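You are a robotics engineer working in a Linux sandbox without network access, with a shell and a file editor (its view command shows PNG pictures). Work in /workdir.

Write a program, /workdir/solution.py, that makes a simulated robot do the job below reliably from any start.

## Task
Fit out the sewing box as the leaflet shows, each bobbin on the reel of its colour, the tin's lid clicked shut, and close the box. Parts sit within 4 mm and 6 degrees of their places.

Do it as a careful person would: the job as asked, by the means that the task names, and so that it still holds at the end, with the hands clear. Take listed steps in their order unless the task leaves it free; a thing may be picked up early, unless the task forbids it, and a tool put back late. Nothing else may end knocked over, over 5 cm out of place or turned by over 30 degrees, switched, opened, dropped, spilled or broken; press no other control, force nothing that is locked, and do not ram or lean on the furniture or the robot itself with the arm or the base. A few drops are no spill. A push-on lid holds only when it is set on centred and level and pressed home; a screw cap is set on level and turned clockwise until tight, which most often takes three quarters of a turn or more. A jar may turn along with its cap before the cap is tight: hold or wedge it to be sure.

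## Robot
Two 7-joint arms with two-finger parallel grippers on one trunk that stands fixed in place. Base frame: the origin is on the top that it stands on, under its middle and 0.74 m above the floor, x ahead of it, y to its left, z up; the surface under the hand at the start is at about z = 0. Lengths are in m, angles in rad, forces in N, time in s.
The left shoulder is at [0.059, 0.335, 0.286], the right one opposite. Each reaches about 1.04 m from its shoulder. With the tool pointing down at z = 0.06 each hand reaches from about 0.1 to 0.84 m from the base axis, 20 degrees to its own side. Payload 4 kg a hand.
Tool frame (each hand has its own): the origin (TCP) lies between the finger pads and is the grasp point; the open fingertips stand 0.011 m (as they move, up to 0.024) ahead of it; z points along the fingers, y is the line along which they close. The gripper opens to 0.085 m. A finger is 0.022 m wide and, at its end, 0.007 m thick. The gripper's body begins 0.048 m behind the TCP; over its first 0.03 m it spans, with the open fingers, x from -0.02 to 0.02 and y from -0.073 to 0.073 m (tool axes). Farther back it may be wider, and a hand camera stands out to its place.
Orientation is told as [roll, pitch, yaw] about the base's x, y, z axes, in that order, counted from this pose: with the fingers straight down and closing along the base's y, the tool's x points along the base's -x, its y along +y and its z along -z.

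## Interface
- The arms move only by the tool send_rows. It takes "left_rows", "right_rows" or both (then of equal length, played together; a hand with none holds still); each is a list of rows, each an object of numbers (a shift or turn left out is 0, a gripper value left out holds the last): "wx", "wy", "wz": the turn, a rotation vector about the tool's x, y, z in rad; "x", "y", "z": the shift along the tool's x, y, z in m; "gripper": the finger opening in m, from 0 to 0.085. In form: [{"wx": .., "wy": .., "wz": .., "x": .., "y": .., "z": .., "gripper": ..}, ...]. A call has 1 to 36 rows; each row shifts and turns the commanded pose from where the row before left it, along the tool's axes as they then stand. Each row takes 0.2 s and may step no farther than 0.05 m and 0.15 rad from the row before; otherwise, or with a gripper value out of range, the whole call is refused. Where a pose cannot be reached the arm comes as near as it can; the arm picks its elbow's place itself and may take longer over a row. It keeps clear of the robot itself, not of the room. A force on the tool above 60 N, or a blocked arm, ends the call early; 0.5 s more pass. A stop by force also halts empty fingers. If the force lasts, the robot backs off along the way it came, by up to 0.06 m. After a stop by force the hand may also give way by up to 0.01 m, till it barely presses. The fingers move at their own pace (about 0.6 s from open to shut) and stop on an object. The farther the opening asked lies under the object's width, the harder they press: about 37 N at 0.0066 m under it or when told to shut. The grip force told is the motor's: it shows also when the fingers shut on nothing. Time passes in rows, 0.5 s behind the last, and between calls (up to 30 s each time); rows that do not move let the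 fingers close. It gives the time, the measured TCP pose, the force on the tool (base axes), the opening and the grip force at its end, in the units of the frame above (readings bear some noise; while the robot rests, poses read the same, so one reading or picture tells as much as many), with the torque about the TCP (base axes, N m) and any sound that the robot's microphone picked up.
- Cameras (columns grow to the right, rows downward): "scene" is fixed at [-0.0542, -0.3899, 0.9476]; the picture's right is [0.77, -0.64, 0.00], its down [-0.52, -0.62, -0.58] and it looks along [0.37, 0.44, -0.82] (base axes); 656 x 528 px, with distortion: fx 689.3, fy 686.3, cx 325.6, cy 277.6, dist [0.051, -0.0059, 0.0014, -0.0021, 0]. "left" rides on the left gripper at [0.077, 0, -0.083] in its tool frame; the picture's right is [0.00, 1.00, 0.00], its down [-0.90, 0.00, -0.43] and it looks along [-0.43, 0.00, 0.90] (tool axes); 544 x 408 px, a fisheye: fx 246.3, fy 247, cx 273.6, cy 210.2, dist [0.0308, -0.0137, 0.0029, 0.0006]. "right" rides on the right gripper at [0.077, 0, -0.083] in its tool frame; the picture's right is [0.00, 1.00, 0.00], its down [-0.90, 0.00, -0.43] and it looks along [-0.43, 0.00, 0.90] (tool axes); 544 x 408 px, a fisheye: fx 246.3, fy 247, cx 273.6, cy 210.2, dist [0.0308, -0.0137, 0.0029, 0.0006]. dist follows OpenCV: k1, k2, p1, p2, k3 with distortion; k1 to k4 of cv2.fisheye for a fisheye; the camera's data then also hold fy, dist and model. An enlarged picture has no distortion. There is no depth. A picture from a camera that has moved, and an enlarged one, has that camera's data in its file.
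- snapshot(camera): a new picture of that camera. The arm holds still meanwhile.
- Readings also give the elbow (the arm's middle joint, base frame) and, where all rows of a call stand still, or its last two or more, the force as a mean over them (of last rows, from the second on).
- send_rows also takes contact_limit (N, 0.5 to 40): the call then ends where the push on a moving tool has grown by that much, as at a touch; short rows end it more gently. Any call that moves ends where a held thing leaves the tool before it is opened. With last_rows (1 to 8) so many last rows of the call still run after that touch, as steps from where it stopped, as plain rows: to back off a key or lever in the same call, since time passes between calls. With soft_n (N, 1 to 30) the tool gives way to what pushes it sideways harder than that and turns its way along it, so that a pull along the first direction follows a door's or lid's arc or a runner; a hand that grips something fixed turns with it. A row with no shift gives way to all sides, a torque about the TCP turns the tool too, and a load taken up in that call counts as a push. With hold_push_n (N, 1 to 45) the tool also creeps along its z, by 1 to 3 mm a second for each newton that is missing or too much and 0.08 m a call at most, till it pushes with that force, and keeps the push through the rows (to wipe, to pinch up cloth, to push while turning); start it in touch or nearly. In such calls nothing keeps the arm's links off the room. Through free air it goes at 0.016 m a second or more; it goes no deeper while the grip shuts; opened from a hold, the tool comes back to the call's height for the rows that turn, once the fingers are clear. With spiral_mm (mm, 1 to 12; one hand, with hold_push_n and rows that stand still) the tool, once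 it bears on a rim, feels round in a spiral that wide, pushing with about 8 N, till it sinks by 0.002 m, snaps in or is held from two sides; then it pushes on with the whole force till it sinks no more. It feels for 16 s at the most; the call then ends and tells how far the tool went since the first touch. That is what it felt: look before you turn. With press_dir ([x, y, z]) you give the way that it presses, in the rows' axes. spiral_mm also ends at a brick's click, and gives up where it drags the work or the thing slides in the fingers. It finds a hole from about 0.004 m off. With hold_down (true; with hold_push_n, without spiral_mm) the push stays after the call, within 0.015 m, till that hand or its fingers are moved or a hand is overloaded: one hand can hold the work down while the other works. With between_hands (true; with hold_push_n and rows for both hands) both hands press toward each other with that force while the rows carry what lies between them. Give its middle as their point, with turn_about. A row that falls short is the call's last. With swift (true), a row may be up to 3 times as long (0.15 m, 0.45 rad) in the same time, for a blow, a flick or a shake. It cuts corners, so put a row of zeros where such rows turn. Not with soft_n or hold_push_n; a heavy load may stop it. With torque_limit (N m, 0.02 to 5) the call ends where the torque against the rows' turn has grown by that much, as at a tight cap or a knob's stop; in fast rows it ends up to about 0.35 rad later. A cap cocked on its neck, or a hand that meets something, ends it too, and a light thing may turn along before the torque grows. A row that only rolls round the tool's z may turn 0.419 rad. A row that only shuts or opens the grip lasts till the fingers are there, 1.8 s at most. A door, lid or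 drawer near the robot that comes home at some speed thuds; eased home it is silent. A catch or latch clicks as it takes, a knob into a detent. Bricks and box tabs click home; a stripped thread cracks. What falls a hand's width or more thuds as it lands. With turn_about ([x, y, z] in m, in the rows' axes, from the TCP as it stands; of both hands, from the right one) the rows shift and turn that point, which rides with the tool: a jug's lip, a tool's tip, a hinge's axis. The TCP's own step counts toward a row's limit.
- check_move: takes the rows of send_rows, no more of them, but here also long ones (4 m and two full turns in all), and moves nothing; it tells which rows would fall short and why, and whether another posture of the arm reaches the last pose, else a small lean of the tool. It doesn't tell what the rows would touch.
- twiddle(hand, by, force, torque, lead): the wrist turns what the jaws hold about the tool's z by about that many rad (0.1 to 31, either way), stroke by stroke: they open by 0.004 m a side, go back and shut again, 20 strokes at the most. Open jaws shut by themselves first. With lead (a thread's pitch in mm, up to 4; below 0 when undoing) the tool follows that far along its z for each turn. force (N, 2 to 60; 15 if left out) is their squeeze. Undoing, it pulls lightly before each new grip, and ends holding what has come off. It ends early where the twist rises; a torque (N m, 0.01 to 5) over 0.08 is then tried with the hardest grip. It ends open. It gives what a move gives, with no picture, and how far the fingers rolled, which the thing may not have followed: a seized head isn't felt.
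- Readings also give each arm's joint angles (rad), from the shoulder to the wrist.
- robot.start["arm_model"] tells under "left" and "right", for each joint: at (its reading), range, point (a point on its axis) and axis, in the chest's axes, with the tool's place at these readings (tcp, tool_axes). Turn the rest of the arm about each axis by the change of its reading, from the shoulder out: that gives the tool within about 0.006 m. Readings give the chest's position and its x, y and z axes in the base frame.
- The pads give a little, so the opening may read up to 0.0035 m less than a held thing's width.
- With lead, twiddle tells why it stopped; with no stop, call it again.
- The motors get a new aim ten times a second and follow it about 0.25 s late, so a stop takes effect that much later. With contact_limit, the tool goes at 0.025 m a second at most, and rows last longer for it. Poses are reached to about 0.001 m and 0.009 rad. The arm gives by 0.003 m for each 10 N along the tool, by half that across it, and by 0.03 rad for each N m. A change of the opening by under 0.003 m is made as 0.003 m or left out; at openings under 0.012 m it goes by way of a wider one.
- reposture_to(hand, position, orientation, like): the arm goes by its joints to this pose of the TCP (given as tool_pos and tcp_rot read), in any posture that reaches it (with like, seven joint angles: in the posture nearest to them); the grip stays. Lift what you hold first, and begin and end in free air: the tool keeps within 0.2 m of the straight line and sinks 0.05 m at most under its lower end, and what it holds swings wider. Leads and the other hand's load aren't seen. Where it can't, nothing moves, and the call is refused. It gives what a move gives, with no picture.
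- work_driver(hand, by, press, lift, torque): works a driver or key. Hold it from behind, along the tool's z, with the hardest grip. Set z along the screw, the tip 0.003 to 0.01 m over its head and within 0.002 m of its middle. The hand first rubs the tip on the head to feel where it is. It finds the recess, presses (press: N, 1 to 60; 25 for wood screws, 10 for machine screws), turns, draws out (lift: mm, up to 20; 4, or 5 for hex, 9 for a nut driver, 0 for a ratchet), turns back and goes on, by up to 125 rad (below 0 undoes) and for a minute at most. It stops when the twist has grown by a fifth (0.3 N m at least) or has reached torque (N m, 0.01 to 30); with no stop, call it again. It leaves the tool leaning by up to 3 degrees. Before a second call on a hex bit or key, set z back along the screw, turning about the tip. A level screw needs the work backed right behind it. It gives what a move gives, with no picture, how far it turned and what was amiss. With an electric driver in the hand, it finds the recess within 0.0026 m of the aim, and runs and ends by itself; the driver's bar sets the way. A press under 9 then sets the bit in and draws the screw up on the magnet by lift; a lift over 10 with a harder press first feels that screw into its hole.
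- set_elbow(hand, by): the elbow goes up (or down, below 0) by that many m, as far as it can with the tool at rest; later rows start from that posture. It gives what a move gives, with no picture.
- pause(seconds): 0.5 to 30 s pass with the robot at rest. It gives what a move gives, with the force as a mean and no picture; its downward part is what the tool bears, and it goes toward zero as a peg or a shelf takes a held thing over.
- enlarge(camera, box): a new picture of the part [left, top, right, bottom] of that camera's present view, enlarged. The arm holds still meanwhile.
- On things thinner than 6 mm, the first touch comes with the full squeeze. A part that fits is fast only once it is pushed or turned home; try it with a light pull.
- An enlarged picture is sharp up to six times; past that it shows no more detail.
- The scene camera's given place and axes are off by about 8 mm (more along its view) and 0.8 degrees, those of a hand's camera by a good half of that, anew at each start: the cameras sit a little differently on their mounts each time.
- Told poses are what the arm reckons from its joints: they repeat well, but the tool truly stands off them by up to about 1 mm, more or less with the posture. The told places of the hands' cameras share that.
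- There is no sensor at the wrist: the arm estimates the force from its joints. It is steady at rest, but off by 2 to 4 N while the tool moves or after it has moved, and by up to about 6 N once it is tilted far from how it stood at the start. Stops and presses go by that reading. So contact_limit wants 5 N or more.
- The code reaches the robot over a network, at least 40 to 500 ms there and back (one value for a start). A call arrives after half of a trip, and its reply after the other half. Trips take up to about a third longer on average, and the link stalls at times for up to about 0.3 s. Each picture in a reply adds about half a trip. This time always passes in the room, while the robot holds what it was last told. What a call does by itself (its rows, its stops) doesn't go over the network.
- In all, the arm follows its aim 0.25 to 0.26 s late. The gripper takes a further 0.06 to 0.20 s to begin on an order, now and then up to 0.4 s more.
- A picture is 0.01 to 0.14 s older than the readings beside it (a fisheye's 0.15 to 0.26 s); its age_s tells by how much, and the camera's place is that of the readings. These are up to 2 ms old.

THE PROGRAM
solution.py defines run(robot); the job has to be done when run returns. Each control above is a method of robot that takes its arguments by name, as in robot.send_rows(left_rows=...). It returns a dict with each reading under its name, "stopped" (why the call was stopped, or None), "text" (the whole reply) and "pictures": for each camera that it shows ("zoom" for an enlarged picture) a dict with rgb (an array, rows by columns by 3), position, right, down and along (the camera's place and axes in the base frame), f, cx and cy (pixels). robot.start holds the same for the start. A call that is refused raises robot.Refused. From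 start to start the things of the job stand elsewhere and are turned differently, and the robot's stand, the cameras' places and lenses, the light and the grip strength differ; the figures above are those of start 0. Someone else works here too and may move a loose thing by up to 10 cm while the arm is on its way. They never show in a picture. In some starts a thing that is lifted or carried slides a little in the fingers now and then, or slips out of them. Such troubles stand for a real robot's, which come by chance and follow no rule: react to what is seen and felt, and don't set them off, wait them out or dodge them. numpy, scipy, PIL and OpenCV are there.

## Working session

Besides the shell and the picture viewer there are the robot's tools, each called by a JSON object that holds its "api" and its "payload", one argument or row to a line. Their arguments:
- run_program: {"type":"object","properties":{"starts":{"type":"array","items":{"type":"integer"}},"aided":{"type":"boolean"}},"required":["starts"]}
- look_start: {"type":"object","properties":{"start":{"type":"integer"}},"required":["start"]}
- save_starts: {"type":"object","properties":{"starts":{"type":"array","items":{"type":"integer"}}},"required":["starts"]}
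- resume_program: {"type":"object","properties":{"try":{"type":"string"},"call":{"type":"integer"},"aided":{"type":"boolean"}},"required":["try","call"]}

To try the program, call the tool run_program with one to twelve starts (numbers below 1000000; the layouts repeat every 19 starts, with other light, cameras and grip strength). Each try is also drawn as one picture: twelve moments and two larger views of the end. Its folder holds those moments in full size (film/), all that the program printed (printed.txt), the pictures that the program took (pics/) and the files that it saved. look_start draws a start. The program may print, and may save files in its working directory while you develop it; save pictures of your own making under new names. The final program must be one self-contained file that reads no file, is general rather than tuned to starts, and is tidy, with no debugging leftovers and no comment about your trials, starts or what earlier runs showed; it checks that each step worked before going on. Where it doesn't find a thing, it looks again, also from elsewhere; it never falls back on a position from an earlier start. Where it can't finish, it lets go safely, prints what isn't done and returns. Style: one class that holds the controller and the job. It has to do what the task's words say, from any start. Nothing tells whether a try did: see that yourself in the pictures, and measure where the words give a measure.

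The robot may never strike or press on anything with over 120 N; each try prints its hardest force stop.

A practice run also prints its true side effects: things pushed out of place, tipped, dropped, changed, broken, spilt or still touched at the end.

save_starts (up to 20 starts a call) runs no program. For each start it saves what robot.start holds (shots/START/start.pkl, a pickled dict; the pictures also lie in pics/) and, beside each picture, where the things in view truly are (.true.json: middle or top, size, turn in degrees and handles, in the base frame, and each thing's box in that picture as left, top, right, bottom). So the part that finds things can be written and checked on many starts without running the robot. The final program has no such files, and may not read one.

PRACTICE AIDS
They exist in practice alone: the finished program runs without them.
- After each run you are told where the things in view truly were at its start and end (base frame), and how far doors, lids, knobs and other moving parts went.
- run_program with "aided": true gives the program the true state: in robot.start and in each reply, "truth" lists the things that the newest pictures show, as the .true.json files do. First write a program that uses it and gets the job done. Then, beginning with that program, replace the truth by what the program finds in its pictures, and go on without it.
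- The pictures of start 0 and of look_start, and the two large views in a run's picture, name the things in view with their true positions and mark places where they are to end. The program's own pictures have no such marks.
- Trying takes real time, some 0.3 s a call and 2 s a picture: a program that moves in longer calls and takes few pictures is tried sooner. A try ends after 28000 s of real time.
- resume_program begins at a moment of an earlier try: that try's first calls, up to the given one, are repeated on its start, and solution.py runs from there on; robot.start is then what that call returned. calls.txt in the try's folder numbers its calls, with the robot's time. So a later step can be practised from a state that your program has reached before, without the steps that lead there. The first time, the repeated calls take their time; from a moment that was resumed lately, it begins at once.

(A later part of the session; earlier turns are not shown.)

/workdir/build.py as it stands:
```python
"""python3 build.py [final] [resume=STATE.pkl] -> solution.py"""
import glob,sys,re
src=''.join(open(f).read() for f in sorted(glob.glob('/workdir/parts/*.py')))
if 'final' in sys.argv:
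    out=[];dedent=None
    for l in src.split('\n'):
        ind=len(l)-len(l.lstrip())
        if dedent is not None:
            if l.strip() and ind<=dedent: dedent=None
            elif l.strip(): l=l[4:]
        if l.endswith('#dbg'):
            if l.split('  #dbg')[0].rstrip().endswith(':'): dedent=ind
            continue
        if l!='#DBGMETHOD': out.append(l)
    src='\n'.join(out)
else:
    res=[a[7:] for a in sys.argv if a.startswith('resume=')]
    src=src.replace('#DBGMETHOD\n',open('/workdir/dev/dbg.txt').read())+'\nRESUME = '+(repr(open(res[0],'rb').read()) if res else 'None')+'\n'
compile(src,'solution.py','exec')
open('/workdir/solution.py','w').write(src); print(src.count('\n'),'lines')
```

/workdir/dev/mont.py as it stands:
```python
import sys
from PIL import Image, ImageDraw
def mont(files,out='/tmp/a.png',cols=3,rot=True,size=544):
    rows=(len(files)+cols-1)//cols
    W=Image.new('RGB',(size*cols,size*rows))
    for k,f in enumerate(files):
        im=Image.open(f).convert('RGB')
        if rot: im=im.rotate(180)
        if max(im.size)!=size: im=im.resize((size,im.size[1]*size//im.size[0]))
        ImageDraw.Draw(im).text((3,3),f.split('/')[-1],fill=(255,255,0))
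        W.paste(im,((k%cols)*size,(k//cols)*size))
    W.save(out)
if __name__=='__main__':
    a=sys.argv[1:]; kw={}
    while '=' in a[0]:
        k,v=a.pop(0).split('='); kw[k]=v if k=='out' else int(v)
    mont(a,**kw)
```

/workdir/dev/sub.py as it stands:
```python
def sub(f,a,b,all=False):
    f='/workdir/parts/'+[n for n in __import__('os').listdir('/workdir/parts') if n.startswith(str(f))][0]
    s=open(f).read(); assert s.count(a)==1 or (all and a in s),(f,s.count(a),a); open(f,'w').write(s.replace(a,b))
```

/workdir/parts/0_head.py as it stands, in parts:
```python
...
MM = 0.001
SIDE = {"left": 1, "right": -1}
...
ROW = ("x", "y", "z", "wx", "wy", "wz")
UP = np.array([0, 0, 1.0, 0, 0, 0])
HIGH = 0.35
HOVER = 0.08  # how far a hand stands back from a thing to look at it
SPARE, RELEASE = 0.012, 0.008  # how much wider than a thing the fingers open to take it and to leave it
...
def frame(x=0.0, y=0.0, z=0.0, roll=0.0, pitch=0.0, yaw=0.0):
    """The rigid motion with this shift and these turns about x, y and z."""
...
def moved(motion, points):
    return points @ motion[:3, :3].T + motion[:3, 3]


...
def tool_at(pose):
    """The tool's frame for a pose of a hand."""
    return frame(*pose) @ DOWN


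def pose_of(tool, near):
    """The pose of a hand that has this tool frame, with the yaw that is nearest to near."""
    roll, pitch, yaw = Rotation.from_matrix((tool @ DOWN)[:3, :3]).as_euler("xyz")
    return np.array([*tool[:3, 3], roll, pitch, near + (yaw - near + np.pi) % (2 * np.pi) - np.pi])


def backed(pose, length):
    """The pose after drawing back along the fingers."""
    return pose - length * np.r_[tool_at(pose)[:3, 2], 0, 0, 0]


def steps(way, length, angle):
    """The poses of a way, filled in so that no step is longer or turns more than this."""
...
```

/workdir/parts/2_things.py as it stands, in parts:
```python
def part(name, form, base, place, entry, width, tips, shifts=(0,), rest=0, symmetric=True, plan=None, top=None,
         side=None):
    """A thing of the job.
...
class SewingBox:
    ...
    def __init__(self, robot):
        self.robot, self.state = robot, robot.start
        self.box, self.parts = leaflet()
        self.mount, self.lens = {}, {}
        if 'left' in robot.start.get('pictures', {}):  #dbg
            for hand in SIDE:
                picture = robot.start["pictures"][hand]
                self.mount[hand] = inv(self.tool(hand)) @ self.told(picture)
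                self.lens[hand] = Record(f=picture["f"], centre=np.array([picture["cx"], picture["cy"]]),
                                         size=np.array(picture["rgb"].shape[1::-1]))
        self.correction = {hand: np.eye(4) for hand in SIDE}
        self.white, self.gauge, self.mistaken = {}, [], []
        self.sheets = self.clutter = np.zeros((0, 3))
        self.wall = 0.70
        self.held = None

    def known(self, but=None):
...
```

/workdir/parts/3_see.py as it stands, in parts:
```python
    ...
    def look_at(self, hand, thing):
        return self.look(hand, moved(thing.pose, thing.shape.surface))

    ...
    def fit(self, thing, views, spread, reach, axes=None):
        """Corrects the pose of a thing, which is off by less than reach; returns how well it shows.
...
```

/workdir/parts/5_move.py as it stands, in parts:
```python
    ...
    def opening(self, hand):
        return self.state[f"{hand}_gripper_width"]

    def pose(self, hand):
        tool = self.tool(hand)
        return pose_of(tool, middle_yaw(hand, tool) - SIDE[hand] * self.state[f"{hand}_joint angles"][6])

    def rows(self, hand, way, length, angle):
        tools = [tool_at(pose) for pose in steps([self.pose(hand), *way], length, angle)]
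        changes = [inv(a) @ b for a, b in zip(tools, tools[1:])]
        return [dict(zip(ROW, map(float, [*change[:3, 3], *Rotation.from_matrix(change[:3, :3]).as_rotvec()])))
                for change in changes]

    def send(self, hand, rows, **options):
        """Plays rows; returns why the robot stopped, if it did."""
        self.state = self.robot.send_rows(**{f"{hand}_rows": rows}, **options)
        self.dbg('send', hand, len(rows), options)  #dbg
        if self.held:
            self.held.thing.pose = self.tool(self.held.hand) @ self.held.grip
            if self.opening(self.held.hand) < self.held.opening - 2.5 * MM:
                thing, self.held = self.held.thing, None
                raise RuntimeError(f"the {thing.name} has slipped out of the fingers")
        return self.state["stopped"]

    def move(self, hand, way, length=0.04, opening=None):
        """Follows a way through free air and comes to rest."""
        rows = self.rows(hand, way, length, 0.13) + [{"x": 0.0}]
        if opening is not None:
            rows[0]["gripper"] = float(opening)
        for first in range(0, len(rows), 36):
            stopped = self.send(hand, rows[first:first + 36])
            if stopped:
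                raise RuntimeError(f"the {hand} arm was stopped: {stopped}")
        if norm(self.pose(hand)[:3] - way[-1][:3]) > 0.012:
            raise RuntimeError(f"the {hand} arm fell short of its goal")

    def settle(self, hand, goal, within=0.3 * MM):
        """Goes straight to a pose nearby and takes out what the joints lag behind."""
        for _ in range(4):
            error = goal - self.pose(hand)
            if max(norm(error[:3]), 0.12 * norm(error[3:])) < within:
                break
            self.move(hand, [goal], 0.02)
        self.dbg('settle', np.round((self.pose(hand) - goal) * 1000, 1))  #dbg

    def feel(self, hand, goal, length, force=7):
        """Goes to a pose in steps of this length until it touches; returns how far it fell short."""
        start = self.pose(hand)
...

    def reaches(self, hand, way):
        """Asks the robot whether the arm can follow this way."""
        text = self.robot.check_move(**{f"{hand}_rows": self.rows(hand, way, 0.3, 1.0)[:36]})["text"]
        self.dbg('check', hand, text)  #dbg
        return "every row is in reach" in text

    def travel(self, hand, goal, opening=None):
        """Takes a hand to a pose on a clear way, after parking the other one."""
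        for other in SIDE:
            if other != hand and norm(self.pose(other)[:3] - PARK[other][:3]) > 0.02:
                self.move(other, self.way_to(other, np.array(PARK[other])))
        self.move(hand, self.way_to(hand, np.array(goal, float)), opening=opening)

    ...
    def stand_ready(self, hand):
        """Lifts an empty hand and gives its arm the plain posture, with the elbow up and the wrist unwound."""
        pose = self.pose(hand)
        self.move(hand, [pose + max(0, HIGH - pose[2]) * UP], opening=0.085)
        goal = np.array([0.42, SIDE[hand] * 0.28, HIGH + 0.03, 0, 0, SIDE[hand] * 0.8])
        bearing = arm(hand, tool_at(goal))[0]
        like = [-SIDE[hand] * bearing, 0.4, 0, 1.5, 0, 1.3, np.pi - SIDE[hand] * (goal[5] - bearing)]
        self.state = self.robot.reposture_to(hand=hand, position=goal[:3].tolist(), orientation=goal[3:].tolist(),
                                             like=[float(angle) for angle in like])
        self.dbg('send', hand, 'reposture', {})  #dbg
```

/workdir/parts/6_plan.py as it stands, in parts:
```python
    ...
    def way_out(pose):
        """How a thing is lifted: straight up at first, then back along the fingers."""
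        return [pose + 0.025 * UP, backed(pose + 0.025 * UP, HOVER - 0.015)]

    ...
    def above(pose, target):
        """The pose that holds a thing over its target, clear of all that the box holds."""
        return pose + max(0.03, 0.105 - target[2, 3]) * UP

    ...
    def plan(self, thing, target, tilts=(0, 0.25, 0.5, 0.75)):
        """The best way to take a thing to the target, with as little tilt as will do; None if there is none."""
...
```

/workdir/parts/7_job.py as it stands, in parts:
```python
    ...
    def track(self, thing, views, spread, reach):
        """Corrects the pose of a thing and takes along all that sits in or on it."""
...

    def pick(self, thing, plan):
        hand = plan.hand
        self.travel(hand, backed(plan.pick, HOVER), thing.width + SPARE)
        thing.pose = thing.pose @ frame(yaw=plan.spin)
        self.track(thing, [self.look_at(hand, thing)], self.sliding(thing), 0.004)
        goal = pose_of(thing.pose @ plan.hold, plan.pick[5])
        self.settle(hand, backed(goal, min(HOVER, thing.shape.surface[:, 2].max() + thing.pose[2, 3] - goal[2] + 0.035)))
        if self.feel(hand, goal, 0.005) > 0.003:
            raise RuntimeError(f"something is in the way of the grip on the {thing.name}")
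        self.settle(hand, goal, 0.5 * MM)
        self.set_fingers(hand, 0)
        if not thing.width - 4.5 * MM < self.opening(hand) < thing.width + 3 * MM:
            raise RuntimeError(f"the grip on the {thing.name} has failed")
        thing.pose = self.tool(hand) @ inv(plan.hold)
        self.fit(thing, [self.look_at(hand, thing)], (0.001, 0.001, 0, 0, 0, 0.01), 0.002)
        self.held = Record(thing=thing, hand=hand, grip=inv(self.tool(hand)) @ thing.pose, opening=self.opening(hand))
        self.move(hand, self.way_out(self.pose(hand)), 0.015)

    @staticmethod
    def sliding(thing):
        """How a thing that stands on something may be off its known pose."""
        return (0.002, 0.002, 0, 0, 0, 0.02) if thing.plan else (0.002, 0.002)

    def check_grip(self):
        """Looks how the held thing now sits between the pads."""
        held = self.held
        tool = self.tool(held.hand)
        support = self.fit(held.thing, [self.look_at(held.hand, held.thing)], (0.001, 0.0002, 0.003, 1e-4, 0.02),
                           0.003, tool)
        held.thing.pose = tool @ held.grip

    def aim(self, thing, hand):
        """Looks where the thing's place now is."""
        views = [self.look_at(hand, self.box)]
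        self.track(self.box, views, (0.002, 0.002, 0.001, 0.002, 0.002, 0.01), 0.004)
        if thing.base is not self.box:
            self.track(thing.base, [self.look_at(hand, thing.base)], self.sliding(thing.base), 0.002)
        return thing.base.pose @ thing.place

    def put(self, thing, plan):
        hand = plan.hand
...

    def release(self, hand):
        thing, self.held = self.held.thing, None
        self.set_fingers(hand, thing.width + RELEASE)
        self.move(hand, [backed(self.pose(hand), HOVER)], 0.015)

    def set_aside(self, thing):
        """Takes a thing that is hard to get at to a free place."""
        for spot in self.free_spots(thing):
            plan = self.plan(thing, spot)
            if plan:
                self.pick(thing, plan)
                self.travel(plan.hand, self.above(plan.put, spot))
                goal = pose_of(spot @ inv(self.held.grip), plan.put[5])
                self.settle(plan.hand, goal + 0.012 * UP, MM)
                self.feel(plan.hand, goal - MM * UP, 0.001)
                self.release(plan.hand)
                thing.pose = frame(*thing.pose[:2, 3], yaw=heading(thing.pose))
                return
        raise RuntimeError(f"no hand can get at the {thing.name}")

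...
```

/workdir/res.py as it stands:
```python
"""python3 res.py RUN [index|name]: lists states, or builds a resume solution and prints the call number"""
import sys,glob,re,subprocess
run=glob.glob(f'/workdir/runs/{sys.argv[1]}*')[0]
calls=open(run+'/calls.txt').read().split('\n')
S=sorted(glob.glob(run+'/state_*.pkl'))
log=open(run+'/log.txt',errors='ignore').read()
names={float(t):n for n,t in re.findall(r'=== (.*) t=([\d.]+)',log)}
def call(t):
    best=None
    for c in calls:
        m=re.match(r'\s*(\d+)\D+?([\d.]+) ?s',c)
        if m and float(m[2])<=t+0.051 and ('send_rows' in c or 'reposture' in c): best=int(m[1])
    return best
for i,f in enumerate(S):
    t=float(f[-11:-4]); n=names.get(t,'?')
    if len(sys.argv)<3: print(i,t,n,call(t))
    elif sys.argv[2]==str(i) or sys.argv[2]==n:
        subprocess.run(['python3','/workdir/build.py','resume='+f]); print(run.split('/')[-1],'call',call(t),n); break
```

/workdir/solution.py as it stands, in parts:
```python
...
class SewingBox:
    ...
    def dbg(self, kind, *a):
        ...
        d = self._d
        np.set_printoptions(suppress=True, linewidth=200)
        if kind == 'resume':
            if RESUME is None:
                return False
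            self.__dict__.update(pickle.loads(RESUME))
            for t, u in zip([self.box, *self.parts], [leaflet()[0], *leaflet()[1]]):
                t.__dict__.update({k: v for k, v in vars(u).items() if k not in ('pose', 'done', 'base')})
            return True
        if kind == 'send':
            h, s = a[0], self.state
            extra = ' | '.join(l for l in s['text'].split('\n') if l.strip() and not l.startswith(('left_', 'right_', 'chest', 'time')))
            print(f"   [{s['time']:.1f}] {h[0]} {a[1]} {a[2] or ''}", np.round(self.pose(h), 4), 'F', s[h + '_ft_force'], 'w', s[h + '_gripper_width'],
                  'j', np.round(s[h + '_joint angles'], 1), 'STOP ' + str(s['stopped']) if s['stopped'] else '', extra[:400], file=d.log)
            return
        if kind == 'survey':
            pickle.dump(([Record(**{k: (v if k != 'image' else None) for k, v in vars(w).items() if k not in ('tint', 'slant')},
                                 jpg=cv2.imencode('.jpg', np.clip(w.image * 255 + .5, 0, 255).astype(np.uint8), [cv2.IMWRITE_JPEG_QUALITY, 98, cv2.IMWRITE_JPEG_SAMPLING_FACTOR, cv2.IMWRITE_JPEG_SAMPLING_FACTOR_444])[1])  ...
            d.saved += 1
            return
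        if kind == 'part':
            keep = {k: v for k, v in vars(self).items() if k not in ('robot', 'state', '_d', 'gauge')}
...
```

{"api": "resume_program", "payload": {
  "try": "009_start0",
  "call": 159
}}

```text
start 0: the program ran to its end; ended at 268 s after 2 calls; force stops 0; side effects: sb short0 is still touched; picture: runs/011_start0/film.png
truly, at the start (base frame, m): sewing box middle [0.285, 0.185, 0.018], turned -90.0 degrees; long divider middle [0.484, 0.49, 0.026], turned -87.0 degrees; short divider middle [0.45, 0.488, 0.026], turned -87.0 degrees; short divider middle [0.416, 0.486, 0.026], turned -87.0 degrees; peg rail middle [0.357, -0.113, 0.034], turned -92.0 degrees; cotton reel middle [0.433, -0.042, 0.022], turned 144.0 degrees; full bobbin middle [0.287, -0.342, 0.006], turned -38.0 degrees; cotton reel middle [0.424, 0.159, 0.022], turned -18.0 degrees; full bobbin middle [0.13, -0.125, 0.006], turned -11.0 degrees; cotton reel middle [0.245, -0.145, 0.022], turned -136.0 degrees; full bobbin middle [0.229, 0.01, 0.006], turned 89.0 degrees; cotton reel middle [0.109, 0.167, 0.022], turned -173.0 degrees; full bobbin middle [0.455, -0.102, 0.006], turned 33.0 degrees; cotton reel middle [0.43, 0.108, 0.022], turned 127.0 degrees; full bobbin middle [0.28, 0.351, 0.006], turned -77.0 degrees; felt pincushion middle [0.434, 0.356, 0.018], turned -89.0 degrees
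truly, at the end (base frame, m): sewing box middle [0.285, 0.185, 0.018], turned -90.0 degrees; long divider middle [0.293, 0.185, 0.028], turned -90.0 degrees; short divider middle [0.255, 0.145, 0.028], turned 0.0 degrees; short divider middle [0.255, 0.225, 0.028], turned 0.0 degrees; peg rail middle [0.357, -0.113, 0.034], turned -92.0 degrees; cotton reel middle [0.433, -0.042, 0.022], turned 144.0 degrees; full bobbin middle [0.287, -0.342, 0.006], turned -38.0 degrees; cotton reel middle [0.424, 0.159, 0.022], turned -18.0 degrees; full bobbin middle [0.13, -0.125, 0.006], turned -11.0 degrees; cotton reel middle [0.245, -0.145, 0.022], turned -136.0 degrees; full bobbin middle [0.229, 0.01, 0.006], turned 89.0 degrees; cotton reel middle [0.109, 0.167, 0.022], turned -173.0 degrees; full bobbin middle [0.455, -0.102, 0.006], turned 33.0 degrees; cotton reel middle [0.43, 0.108, 0.022], turned 127.0 degrees; full bobbin middle [0.28, 0.351, 0.006], turned -77.0 degrees; felt pincushion middle [0.434, 0.356, 0.018], turned -89.0 degrees
, 0.0512]
left_tcp_rot: [0.0, 0.002, 3.142]
left_ft_force: [-3.0, -0.9, 8.3]
left_mean force: [-0.7, 0.21, 7.4]
left_wrist_torque: [0.02, 0.17, 0.21]
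left_gripper_width: 0.0052
left_grip_force: 33.1
left_joint angles: [0.824, 0.454, 0.089, 2.421, -0.143, 0.269, -0.606]
left_elbow: [0.19, 0.1979, 0.6641]
right_tool_pos: [0.2987, -0.5493, 0.3513]
right_tcp_rot: [0.007, -0.002, -1.302]
right_ft_force: [1.8, 1.6, -1.7]
right_mean force: [1.83, 1.55, -1.72]
right_wrist_torque: [-0.19, 0.42, 0.09]
right_gripper_width: 0.0851
right_grip_force: 0.1
right_joint angles: [1.538, -1.018, 0.881, 1.71, 0.838, 2.047, 1.342]
right_elbow: [0.0559, -0.686, 0.5111]
left joints allow a turn about the tool's z of: [5.236, -3.665]
the left tool went since the first touch: [0.0001, 0.0003, -0.0002]
chest position: [-0.0001, -0.0001, 0.2858]
chest axes: [[1.0, 0.0, 0.0001], [0.0, 1.0, 0.0], [-0.0001, 0.0, 1.0]]
```

```bash
cd /workdir && cut -c1-700 runs/011_start0/log.txt
```

```text
   [247.8] l 0  [0.2546 0.1457 0.0695 0.003  0.005  3.1412] F [0.5, -0.8, 0.6] w 0.0049 j [ 0.8  0.4  0.1  2.4 -0.1  0.3 -0.6] STOP stopped in row 7 (left hand): the force on the tool changed by as much as was asked; the commanded pose now lies on the row's line, as far along as the tool got left joints allow a turn about the tool's z of: [5.236, -3.665] | stopped in row 7 (left hand): the force on the tool changed by as much as was asked; the commanded pose now lies on the row's line, as far along as the tool got
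   [266.4] l 3 {'hold_push_n': 10, 'spiral_mm': 2} [0.2551 0.1451 0.0512 0.     0.002  3.142 ] F [-3.0, -0.9, 8.3] w 0.0052 j [ 0.8  0.5  0.1  2.4 -0.1  0.3 -0.6]  left joints allow a turn about the tool's z of: [5.236, -3.665] | the left tool went since the first touch: [0.0001, 0.0003, -0.0002]
   [267.6] l 3  [0.2551 0.1451 0.0512 0.     0.002  3.142 ] F [-3.1, -1.0, 8.3] w 0.0052 j [ 0.8  0.5  0.1  2.4 -0.1  0.3 -0.6]  left joints allow a turn about the tool's z of: [5.236, -3.665]
```

```bash
cd /workdir && python3 - <<'E'
s=open('parts/5_move.py').read()
i=s.index('    def rows(self'); j=s.index('    def reaches(')
s=s[:i]+'''    def rows(self, hand, way, length, angle):
        tools = [tool_at(pose) for pose in steps([self.aimed[hand], *way], length, angle)]
        changes = [inv(a) @ b for a, b in zip(tools, tools[1:])]
        return [dict(zip(ROW, map(float, [*change[:3, 3], *Rotation.from_matrix(change[:3, :3]).as_rotvec()])))
                for change in changes]

    def send(self, hand, rows, goal=None, **options):
        """Plays rows that lead to the goal; returns why the robot stopped, if it did.

        The arm meets its aim only roughly, so a small difference between the two counts but in part.
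        """
        self.state = self.robot.send_rows(**{f"{hand}_rows": rows}, **options)
        self.dbg('send', hand, len(rows), options)  #dbg
        self.aimed[hand] = self.pose(hand)
        if goal is not None:
            miss = goal - self.aimed[hand]
            miss[2] *= not self.state["stopped"]
            self.aimed[hand] += 0.7 * np.clip(miss, -ROUGH, ROUGH)
        if self.held:
            self.held.thing.pose = self.tool(self.held.hand) @ self.held.grip
            if self.opening(self.held.hand) < self.held.opening - 2.5 * MM:
                thing, self.held = self.held.thing, None
                raise RuntimeError(f"the {thing.name} has slipped out of the fingers")
        return self.state["stopped"]

    def move(self, hand, way, length=0.04, opening=None):
        """Follows a way through free air and comes to rest."""
        poses = steps([self.aimed[hand], *way], length, 0.13)[1:]
        for first in range(0, len(poses), 35):
            piece = poses[first:first + 35]
            rows = self.rows(hand, piece, 1, 1) + [STILL]
            if opening is not None:
                rows[0]["gripper"] = float(opening)
            if self.send(hand, rows, piece[-1]):
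                raise RuntimeError(f"the {hand} arm was stopped: {self.state['stopped']}")
            if norm(self.pose(hand)[:3] - piece[-1][:3]) > 0.012:
                raise RuntimeError(f"the {hand} arm fell short of its goal")

    def feel(self, hand, goal, length, force=7):
        """Goes to a pose in steps of this length; returns whether it touched something on the way."""
        rows = self.rows(hand, [goal], max(length, norm((goal - self.aimed[hand])[:3]) / 34), 0.05)
        return bool(self.send(hand, rows + [STILL], goal, contact_limit=force))

    def push_down(self, hand, force, **options):
        self.send(hand, [STILL] * 3, self.aimed[hand] - UP, hold_push_n=force,
                  press_dir=(-self.tool(hand)[2, :3]).tolist(), **options)

    def set_fingers(self, hand, opening):
        self.send(hand, [{"gripper": float(np.clip(opening, 0, 0.085))}, STILL], self.aimed[hand])

'''+s[j:]
s=s.replace('''        pose = self.pose(hand)
        self.move(hand, [pose''','''        pose = self.aimed[hand] = self.pose(hand)
        self.move(hand, [pose''')
s=s.replace('''        self.dbg('send', hand, 'reposture', {})  #dbg
''','''        self.aimed[hand] = self.pose(hand)
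        self.dbg('send', hand, 'reposture', {})  #dbg
''')
open('parts/5_move.py','w').write(s)
import sys; sys.path.insert(0,'dev')
from sub import sub
sub(0,'HIGH = 0.35\n','STILL = {"x": 0.0}\nROUGH = np.array([0.0008] * 3 + [0.006] * 3)  # how closely an arm meets its aim\nHIGH = 0.35\n')
sub(2,'        self.held = None\n','        self.aimed = {hand: self.pose(hand) for hand in SIDE}\n        self.held = None\n')
s=open('parts/7_job.py').read()
i=s.index('    def pick(self'); j=s.index('    def release(')
s=s[:i]+'''    def pick(self, thing, plan):
        hand = plan.hand
        self.travel(hand, backed(plan.pick, HOVER), thing.width + SPARE)
        thing.pose = thing.pose @ frame(yaw=plan.spin)
        self.track(thing, [self.look_at(hand, thing)], self.sliding(thing), 0.004)
        goal = pose_of(thing.pose @ plan.hold, plan.pick[5])
        self.move(hand, [backed(goal, 0.055)], 0.02)
        if self.feel(hand, goal, 0.005) and norm((self.pose(hand) - goal)[:3]) > 0.003:
            raise RuntimeError(f"something is in the way of the grip on the {thing.name}")
        self.set_fingers(hand, 0)
        if not thing.width - 4.5 * MM < self.opening(hand) < thing.width + 3 * MM:
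            raise RuntimeError(f"the grip on the {thing.name} has failed")
        shift = moved(inv(self.tool(hand)), thing.pose[:3, 3])[1] * self.tool(hand)[:3, 1]
        thing.pose = frame(*-shift) @ thing.pose
        self.fit(thing, [self.look_at(hand, thing)], (0.001, 0.001, 0, 0, 0, 0.01 if thing.plan else 0), 0.002)
        self.held = Record(thing=thing, hand=hand, grip=inv(self.tool(hand)) @ thing.pose, opening=self.opening(hand))
        self.move(hand, self.way_out(self.aimed[hand]), 0.015)

    @staticmethod
    def sliding(thing):
        """How a thing that stands on something may be off its known pose."""
        return (0.002, 0.002, 0, 0, 0, 0.02) if thing.plan else (0.002, 0.002)

    def check_grip(self):
        """Looks how the held thing now sits between the pads."""
        held = self.held
        tool = self.tool(held.hand)
        support = self.fit(held.thing, [self.look_at(held.hand, held.thing)], (0.001, 0, 0.003, 0, 0.02), 0.003, tool)
        held.thing.pose = tool @ held.grip

    def aim(self, thing, hand):
        """Looks where the thing's place now is."""
        views = [self.look_at(hand, self.box)]
        self.track(self.box, views, (0.002, 0.002, 0.001, 0, 0, 0.01), 0.004)
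        if thing.base is not self.box:
            self.track(thing.base, [self.look_at(hand, thing.base)], self.sliding(thing.base), 0.002)
        return thing.base.pose @ thing.place

    def lower(self, hand, goal, entry):
        """Lowers the held thing to the goal, gently past its entry; where it catches, it feels its way."""
        inside = max(entry - 0.01, 0)
        if not self.feel(hand, goal + inside * UP, 0.001) and inside:
            self.feel(hand, goal, 0.002)
        for options in ({}, {"spiral_mm": 2}, {}, {"spiral_mm": 3}):
            self.dbg('lower', np.round((self.pose(hand) - goal) * 1000, 1))  #dbg
            if self.pose(hand)[2] < goal[2] + 0.002:
                break
            self.push_down(hand, 9, **options)
        return self.pose(hand)[2] < goal[2] + 0.002

    def put(self, thing, plan):
        hand = plan.hand
        self.travel(hand, self.above(plan.put, thing.base.pose @ thing.place))
        self.check_grip()
        goal = pose_of(self.aim(thing, hand) @ inv(self.held.grip), plan.put[5])
        self.move(hand, [goal + (thing.entry + 0.005) * UP], 0.015)
        self.check_grip()
        goal = pose_of(self.aim(thing, hand) @ inv(self.held.grip), plan.put[5])
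        self.move(hand, [goal + (thing.entry + 0.004) * UP])
        if thing.name == "tin lid":
            self.feel(hand, goal, 0.001)
            self.push_down(hand, 30)
            self.dbg('lower', np.round((self.pose(hand) - goal) * 1000, 1))  #dbg
        elif not self.lower(hand, goal, thing.entry):
            raise RuntimeError(f"the {thing.name} doesn't go home")
        self.release(hand)
        thing.pose = thing.base.pose @ thing.place
        self.fit(thing, [self.look_at(hand, thing)], (0.002, 0.002, 0.001, 0, 0, 0.01), 0.003)
        thing.done = True

'''+s[j:]
s=s.replace('''self.settle(plan.hand, goal + 0.012 * UP, MM)''','''self.move(plan.hand, [goal + 0.012 * UP], 0.02)''')
s=s.replace('''self.move(hand, [backed(self.pose(hand), HOVER)], 0.015)''','''self.move(hand, [backed(self.aimed[hand], HOVER)], 0.015)''')
open('parts/7_job.py','w').write(s)
s=open('dev/dbg.txt').read()
s=s.replace("l.startswith(('left_', 'right_', 'chest', 'time'))","l.startswith(('left_', 'right_', 'chest', 'time', 'stopped in', 'left joints allow', 'right joints allow'))")
s=s.replace("'STOP ' + str(s['stopped']) if s['stopped'] else ''","'STOP ' + str(s['stopped'])[11:].replace('the force on the tool changed by as much as was asked', 'touch').split('; the commanded')[0] if s['stopped'] else ''")
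s=s.replace("{a[2] or ''}\"","{ {k[:6]: v for k, v in a[2].items() if k != 'press_dir'} or ''}\"")
s=s.replace("                  'j', np.round(s[h + '_joint angles'], 1), ","                  ")
s=s.replace("            return True\n","            self.aimed = {h: self.pose(h) for h in SIDE}\n            return True\n")
open('dev/dbg.txt','w').write(s)
E
python3 res.py 008 2
```

```text
1172 lines
008_start0 call 129 ?
```

{"api": "resume_program", "payload": {
  "try": "008_start0",
  "call": 129
}}

```text
start 0: the program crashed; ended at 447 s after 183 calls; force stops 0; side effects: none; picture: runs/012_start0/film.png
truly, at the start (base frame, m): sewing box middle [0.285, 0.185, 0.018], turned -90.0 degrees; long divider middle [0.484, 0.49, 0.026], turned -87.0 degrees; short divider middle [0.45, 0.488, 0.026], turned -87.0 degrees; short divider middle [0.416, 0.486, 0.026], turned -87.0 degrees; peg rail middle [0.357, -0.113, 0.034], turned -92.0 degrees; cotton reel middle [0.433, -0.042, 0.022], turned 144.0 degrees; full bobbin middle [0.287, -0.342, 0.006], turned -38.0 degrees; cotton reel middle [0.424, 0.159, 0.022], turned -18.0 degrees; full bobbin middle [0.13, -0.125, 0.006], turned -11.0 degrees; cotton reel middle [0.245, -0.145, 0.022], turned -136.0 degrees; full bobbin middle [0.229, 0.01, 0.006], turned 89.0 degrees; cotton reel middle [0.109, 0.167, 0.022], turned -173.0 degrees; full bobbin middle [0.455, -0.102, 0.006], turned 33.0 degrees; cotton reel middle [0.43, 0.108, 0.022], turned 127.0 degrees; full bobbin middle [0.28, 0.351, 0.006], turned -77.0 degrees; felt pincushion middle [0.434, 0.356, 0.018], turned -89.0 degrees
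truly, at the end (base frame, m): sewing box middle [0.285, 0.185, 0.018], turned -90.0 degrees; long divider middle [0.294, 0.185, 0.028], turned -90.0 degrees; short divider middle [0.255, 0.146, 0.028], turned 0.0 degrees; short divider middle [0.255, 0.225, 0.028], turned 0.0 degrees; peg rail middle [0.335, 0.184, 0.042], turned -90.0 degrees; cotton reel middle [0.335, 0.274, 0.038], turned 146.0 degrees; full bobbin middle [0.287, -0.342, 0.006], turned -38.0 degrees; cotton reel middle [0.335, 0.229, 0.038], turned -33.0 degrees; full bobbin middle [0.13, -0.125, 0.006], turned -11.0 degrees; cotton reel middle [0.335, 0.184, 0.038], turned -91.0 degrees; full bobbin middle [0.229, 0.01, 0.006], turned 89.0 degrees; cotton reel middle [0.335, 0.139, 0.038], turned 7.0 degrees; full bobbin middle [0.455, -0.102, 0.006], turned 33.0 degrees; cotton reel middle [0.426, 0.096, 0.013], turned -106.0 degrees; full bobbin middle [0.28, 0.351, 0.006], turned -77.0 degrees; felt pincushion middle [0.434, 0.356, 0.018], turned -89.0 degrees
Traceback (most recent call last):
  File "solution.py", line 1170, in run
    SewingBox(robot).run()
    ~~~~~~~~~~~~~~~~~~~~^^
  File "solution.py", line 1113, in run
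    self.fit_in(thing)
    ~~~~~~~~~~~^^^^^^^
  File "solution.py", line 1104, in fit_in
    self.put(thing, plan)
    ~~~~~~~~^^^^^^^^^^^^^
  File "solution.py", line 1057, in put
    self.travel(hand, self.above(plan.put, thing.base.pose @ thing.place))
    ~~~~~~~~~~~^^^^^^^^^^^^^^^^^^^^^^^^^^^^^^^^^^^^^^^^^^^^^^^^^^^^^^^^^^^
  File "solution.py", line 790, in travel
    self.move(hand, self.way_to(hand, np.array(goal, float)), opening=opening)
    ~~~~~~~~~^^^^^^^^^^^^^^^^^^^^^^^^^^^^^^^^^^^^^^^^^^^^^^^^^^^^^^^^^^^^^^^^^
  File "solution.py", line 762, in move
    if self.send(hand, rows, piece[-1]):
       ~~~~~~~~~^^^^^^^^^^^^^^^^^^^^^^^
  File "solution.py", line 751, in send
    raise RuntimeError(f"the {thing.name} has slipped out of the fingers")
RuntimeError: the purple reel has slipped out of the fingers
```

```bash
cd /workdir && cut -c1-200 runs/012_start0/log.txt | awk '/=== right short/,/=== yellow/' ; echo ...; cut -c1-330 runs/012_start0/log.txt | awk '/=== purple/,0'
```

```text
=== right short divider t=211.0 real=0
  plan right short divider left [0.448 0.488 0.05  0.    0.    1.623] [0.255 0.145 0.052 0.001 0.004 3.142] 1.07 0.012
  routes 1 1
  check left ok
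   [215.0] l 15  [0.4483 0.4888 0.1297 0.     0.005  1.62  ] F [1.4, 0.0, -0.1] w 0.0167  
  fit#1 right short divider [-1.3 -0.4  0.   0.   0.  -1.9] [0.88] at [449.6 488.6   6. ] -267.1
   [216.4] l 3  [0.4502 0.4885 0.105  0.     0.005  1.62  ] F [1.3, 0.0, 0.1] w 0.0167  
   [219.4] l 12 {'contac': 7} [ 0.4504  0.4887  0.0502 -0.002   0.005   1.62  ] F [0.9, -2.2, 1.1] w 0.0167  
   [220.6] l 2  [ 0.4504  0.4887  0.0502 -0.007  -0.002   1.619 ] F [1.8, -2.2, 0.6] w 0.0049  
  fit#2 right short divider [-0.5  0.2  0.   0.   0.  -4.3] [0.62] at [451.2 488.6   6. ] -267.35
   [223.0] l 8  [ 0.4503  0.4885  0.14    0.     -0.004   1.62  ] F [0.6, -1.6, -0.2] w 0.0049  
   [226.4] l 13  [0.255  0.145  0.1492 0.002  0.     3.14  ] F [1.4, -0.7, 0.8] w 0.0049  
  fit#3 right short divider [0.  0.  0.2 0.  3.7] [0.73] at [255.4 145.4 104.8] -180.2
  fit#4 box [ 0.1  0.1  0.2  0.   0.  -0.8] [0.78] at [285.5 185.5  -0.2] -90.0
   [228.6] l 5  [ 0.2553  0.145   0.0972 -0.005   0.004   3.1472] F [0.8, 0.6, -0.8] w 0.0049  
  fit#5 right short divider [  2.    0.   -6.    0.  -10.4] [0.72] at [257.2 145.7  59. ] -179.79
  fit#6 box [-0.1  0.2 -0.3  0.   0.  -0.1] [0.85] at [285.4 185.7  -0.5] -90.0
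   [230.1] l 2  [ 0.2553  0.1445  0.0961 -0.007   0.004   3.1472] F [1.4, 0.6, -0.5] w 0.0049  
   [233.9] l 16 {'contac': 7} [ 0.2549  0.1449  0.0828 -0.005   0.003   3.1472] F [0.9, -0.3, 1.5] w 0.0049  
   [237.9] l 17 {'contac': 7} [ 0.2548  0.1453  0.0523 -0.007   0.003   3.1472] F [-0.4, 0.1, 1.4] w 0.0049  
  lower [-0.   0.4  0.3 -0.8  1.2  3.6]
   [239.1] l 2  [ 0.2548  0.1453  0.0523 -0.007   0.003   3.1472] F [-0.5, 0.2, 1.6] w 0.0128  
   [241.1] l 7  [ 0.2551  0.1451  0.1325 -0.005   0.005   3.1472] F [1.8, -1.4, 0.2] w 0.0128  
  fit#7 right short divider [-0.1  0.3 -0.1  0.   0.   5.8] [0.91] at [255.5 145.7   7.7] -179.67
=== peg rail t=241.1 real=27
  plan peg rail left [ 0.356 -0.113  0.06   0.     0.     1.528] [ 0.334  0.186  0.068 -0.004  0.001  1.571] 0.63 0.012
  routes 1 1
  check left ok
   [245.1] l 14  [ 0.3556 -0.1134  0.1398  0.002  -0.003   1.529 ] F [-0.5, -1.1, -0.2] w 0.018  
  fit#8 peg rail [ 1.1 -0.   0.   0.   0.  -0.2] [0.94] at [ 357.  -113.3    0. ] -92.44
   [246.5] l 3  [ 0.3565 -0.113   0.1146  0.002  -0.004   1.531 ] F [0.9, -1.8, 1.5] w 0.018  
   [249.5] l 12 {'contac': 7} [ 0.3559 -0.1141  0.0595  0.002  -0.004   1.531 ] F [0.2, -0.3, -0.7] w 0.018  
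   [250.9] l 2  [ 0.356  -0.1141  0.0597  0.     -0.003   1.522 ] F [0.1, 0.0, -0.1] w 0.0052  
  fit#9 peg rail [ 0.4  0.2  0.   0.   0.  -0.6] [0.92] at [ 356.5 -113.1    0. ] -92.47
   [253.4] l 8  [ 0.3562 -0.1135  0.1498  0.     -0.003   1.522 ] F [1.7, -0.1, -1.5] w 0.0052  
   [255.9] l 9  [0.3337 0.1861 0.1642 0.     0.004  1.573 ] F [-0.5, -1.4, -0.8] w 0.0052  
  fit#10 peg rail [0.2 0.  0.9 0.  5.1] [0.82] at [334.1 186.2 103.6] -89.55
  fit#11 box [-0.4 -0.3  0.6  0.   0.   1.6] [0.89] at [284.9 185.4   0.1] -89.91
   [258.0] l 5  [0.3327 0.1848 0.1128 0.     0.004  1.571 ] F [-0.1, -0.5, 0.2] w 0.0052  
  fit#12 peg rail [1.  0.  0.7 0.  9.4] [0.69] at [333.1 183.9  52.4] -89.67
  fit#13 box [ 0.3  0.1 -0.5  0.   0.  -2.2] [0.87] at [285.2 185.4  -0.3] -90.03
   [259.5] l 2  [ 0.3327  0.1847  0.1112 -0.005  -0.004   1.562 ] F [-0.2, -1.3, 0.7] w 0.0052  
   [263.1] l 15 {'contac': 7} [ 0.3331  0.1841  0.0965 -0.005  -0.004   1.562 ] F [-0.6, 0.4, 0.9] w 0.0052  
   [266.9] l 16 {'contac': 7} [ 0.3334  0.1847  0.0687 -0.005  -0.004   1.562 ] F [2.3, 0.7, 1.0] w 0.0052  
  lower [ 0.4  0.3  0.8 -1.2 -1.8 -2.6]
   [268.1] l 2  [ 0.3334  0.1847  0.0687 -0.005  -0.004   1.562 ] F [2.3, 0.7, 1.7] w 0.014  
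   [270.1] l 7  [ 0.3329  0.1844  0.1484 -0.005  -0.004   1.562 ] F [0.3, -0.1, -1.1] w 0.014  
  fit#14 peg rail [ 0.2 -0.4  0.9  0.   0.  -0.6] [0.88] at [333.9 185.    9. ] -90.07
=== red reel t=270.1 real=52
  plan red reel left [ 0.433 -0.041  0.042  0.     0.     1.571] [ 0.334  0.275  0.057 -0.004  0.001  1.57 ] 1.02 0.0068
  routes 1 1
  check left ok
   [273.1] l 8  [ 0.4324 -0.0419  0.1216  0.002   0.      1.571 ] F [0.0, 0.0, 0.8] w 0.038  
  fit#15 red reel [0.6 0.4] [0.63] at [433.5 -40.7   0. ] -90.0
   [274.5] l 3  [ 0.4332 -0.0409  0.0968  0.002   0.002   1.571 ] F [0.5, -0.1, 0.6] w 0.038  
   [277.7] l 13 {'contac': 7} [ 0.4341 -0.0407  0.0422  0.      0.002   1.571 ] F [-0.8, -0.5, 1.1] w 0.038  
   [279.1] l 2  [ 0.4341 -0.0408  0.0423  0.      0.002   1.571 ] F [-0.8, -0.5, 1.2] w 0.0256  
  fit#16 red reel [ 0.3 -0.1  0.   0.   0.   0. ] [0.67] at [434.4 -40.8   0. ] -90.0
   [281.5] l 8  [ 0.4338 -0.0405  0.1318  0.002   0.002   1.571 ] F [-0.3, -0.8, -0.9] w 0.0259  
   [284.2] l 10  [ 0.3336  0.2758  0.1456 -0.002   0.002   1.571 ] F [2.2, -1.1, -0.6] w 0.0259  
  fit#17 red reel [-0.3  0.   0.4  0.   4.2] [0.58] at [333.9 275.9 102.9] -90.0
  fit#18 box [ 0.2 -0.3  0.6  0.   0.   0.8] [0.91] at [285.4 185.1   0.2] -89.98
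  fit#19 peg rail [ 0.2  0.4  0.   0.   0.  -1.3] [0.9] at [334.2 185.1   9.6] -90.09
   [286.1] l 3  [ 0.3343  0.2756  0.1253 -0.007   0.007   1.571 ] F [0.8, -1.0, 0.4] w 0.0259  
  fit#20 red reel [ 0.1  0.  -0.4  0.   0.7] [0.67] at [334.8 275.2  83.4] -90.0
  fit#21 box [-0.1  0.3  0.2  0.   0.  -0.1] [0.94] at [285.3 185.3   0.4] -89.99
  fit#22 peg rail [-0.  -0.1  0.   0.   0.  -0.1] [0.88] at [334.2 185.3   9.8] -90.1
   [287.9] l 2  [ 0.3342  0.2755  0.1243 -0.007   0.007   1.571 ] F [0.3, -1.2, 0.0] w 0.0259  
   [291.5] l 15 {'contac': 7} [ 0.3343  0.2753  0.1101 -0.005  -0.005   1.571 ] F [1.0, -0.7, 0.4] w 0.0259  
   [297.5] l 27 {'contac': 7} [ 0.3347  0.2748  0.0584 -0.005   0.003   1.571 ] F [0.8, -1.1, 0.4] w 0.0259  
  lower [ 0.8 -0.5  0.  -1.2  0.2  1.8]
   [298.7] l 2  [ 0.3347  0.2748  0.0584 -0.005   0.003   1.571 ] F [0.8, -1.1, 0.6] w 0.0337  
   [300.7] l 7  [ 0.3337  0.2753  0.1383 -0.007   0.003   1.571 ] F [-0.8, 0.8, -0.3] w 0.0337  
  fit#23 red reel [ 0.7 -0.5 -0.6  0.   0.  -0. ] [0.6] at [335.  274.7  15.5] -90.1
=== yellow reel t=300.7 real=79
...
=== purple reel t=433.8 real=217
  plan purple reel right [ 0.429  0.108  0.042  0.     0.    -3.927] [ 0.334  0.095  0.058  0.004 -0.001 -1.573] 0.99 0.0061
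  routes 1 1
  check right ok
   [436.0] r 4  [ 0.4296  0.1081  0.1211  0.     -0.005  -3.9272] F [1.6, 0.5, -0.9] w 0.0376  
  fit#53 purple reel [ 0.3 -0.8] [0.65] at [428.4 108.8   0. ] -225.0
   [437.5] r 3  [ 0.4283  0.1086  0.0963 -0.002  -0.003  -3.9252] F [0.7, 2.7, -1.0] w 0.0376  
   [440.5] r 12 {'contac': 7} [ 0.4284  0.1088  0.0409 -0.002  -0.003  -3.9272] F [2.4, 0.9, -0.2] w 0.0376  
   [441.9] r 2  [ 0.4284  0.1088  0.0409 -0.002  -0.003  -3.9252] F [2.3, 0.9, -0.2] w 0.0256  
  fit#54 purple reel [-0.2  0.3  0.   0.   0.   0. ] [0.66] at [428.8 108.7   0. ] -225.0
   [444.4] r 8  [ 0.4285  0.1086  0.1316  0.     -0.003  -3.9272] F [-0.9, 0.4, -0.7] w 0.0256  
   [446.5] r 20  [ 0.3884  0.1039  0.1379 -0.002   0.     -2.934 ] F [3.7, 1.0, -0.1] w 0.0 STOP row 9 (right hand): the held thing left the tool 
```

View /workdir/runs/012_start0/film.png

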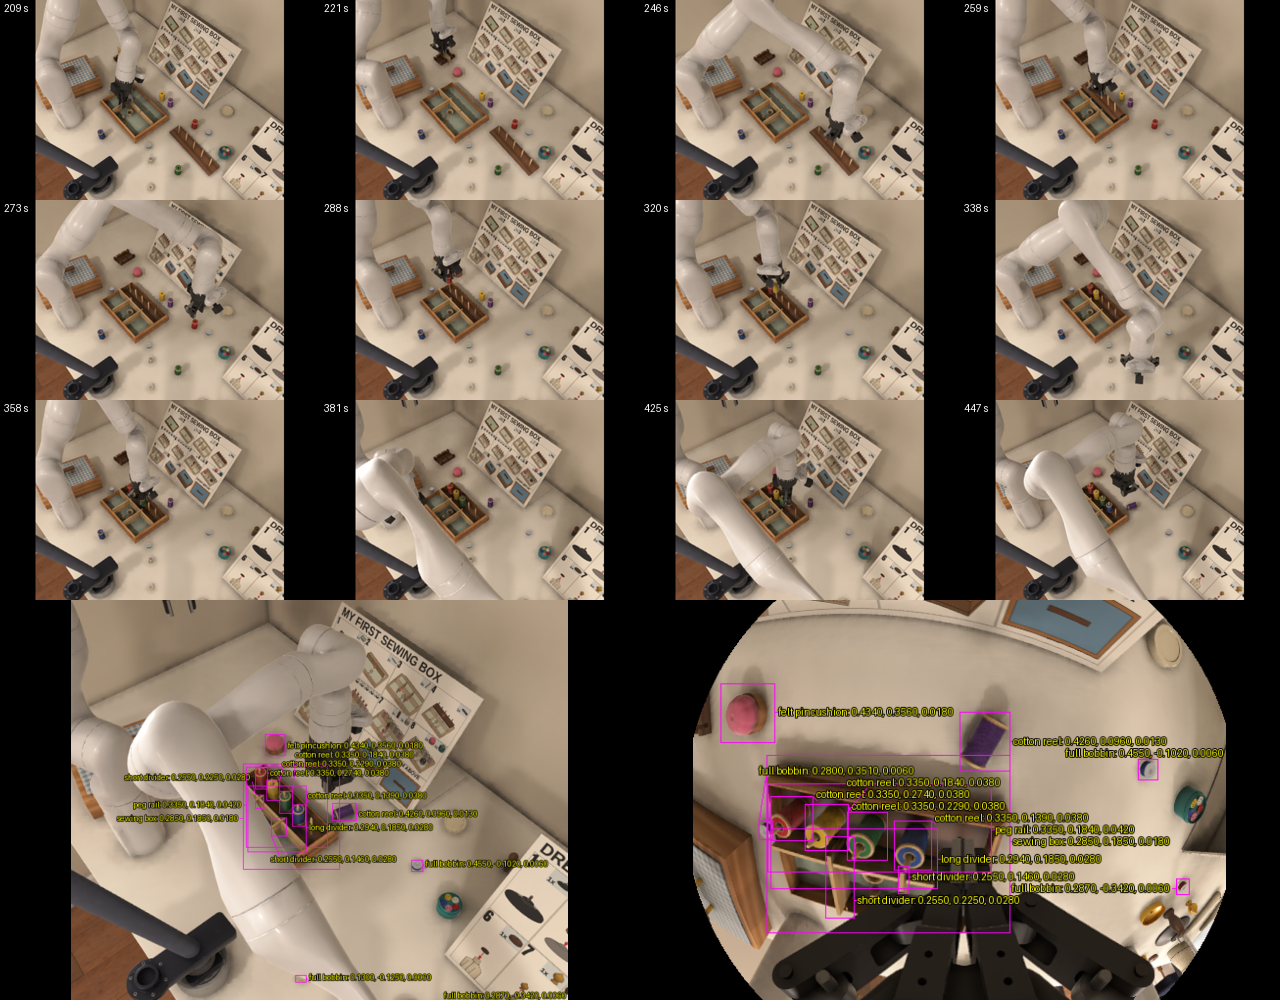

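```bash
cd /workdir/runs/012_start0 && python3 ../../dev/mont.py cols=4 size=450 f005.jpg f009.jpg f012.jpg f014.jpg f015.jpg f016.jpg f017.jpg f018.jpg f020.jpg f022.jpg f023.jpg f052.jpg
```

```text
(no output)
```

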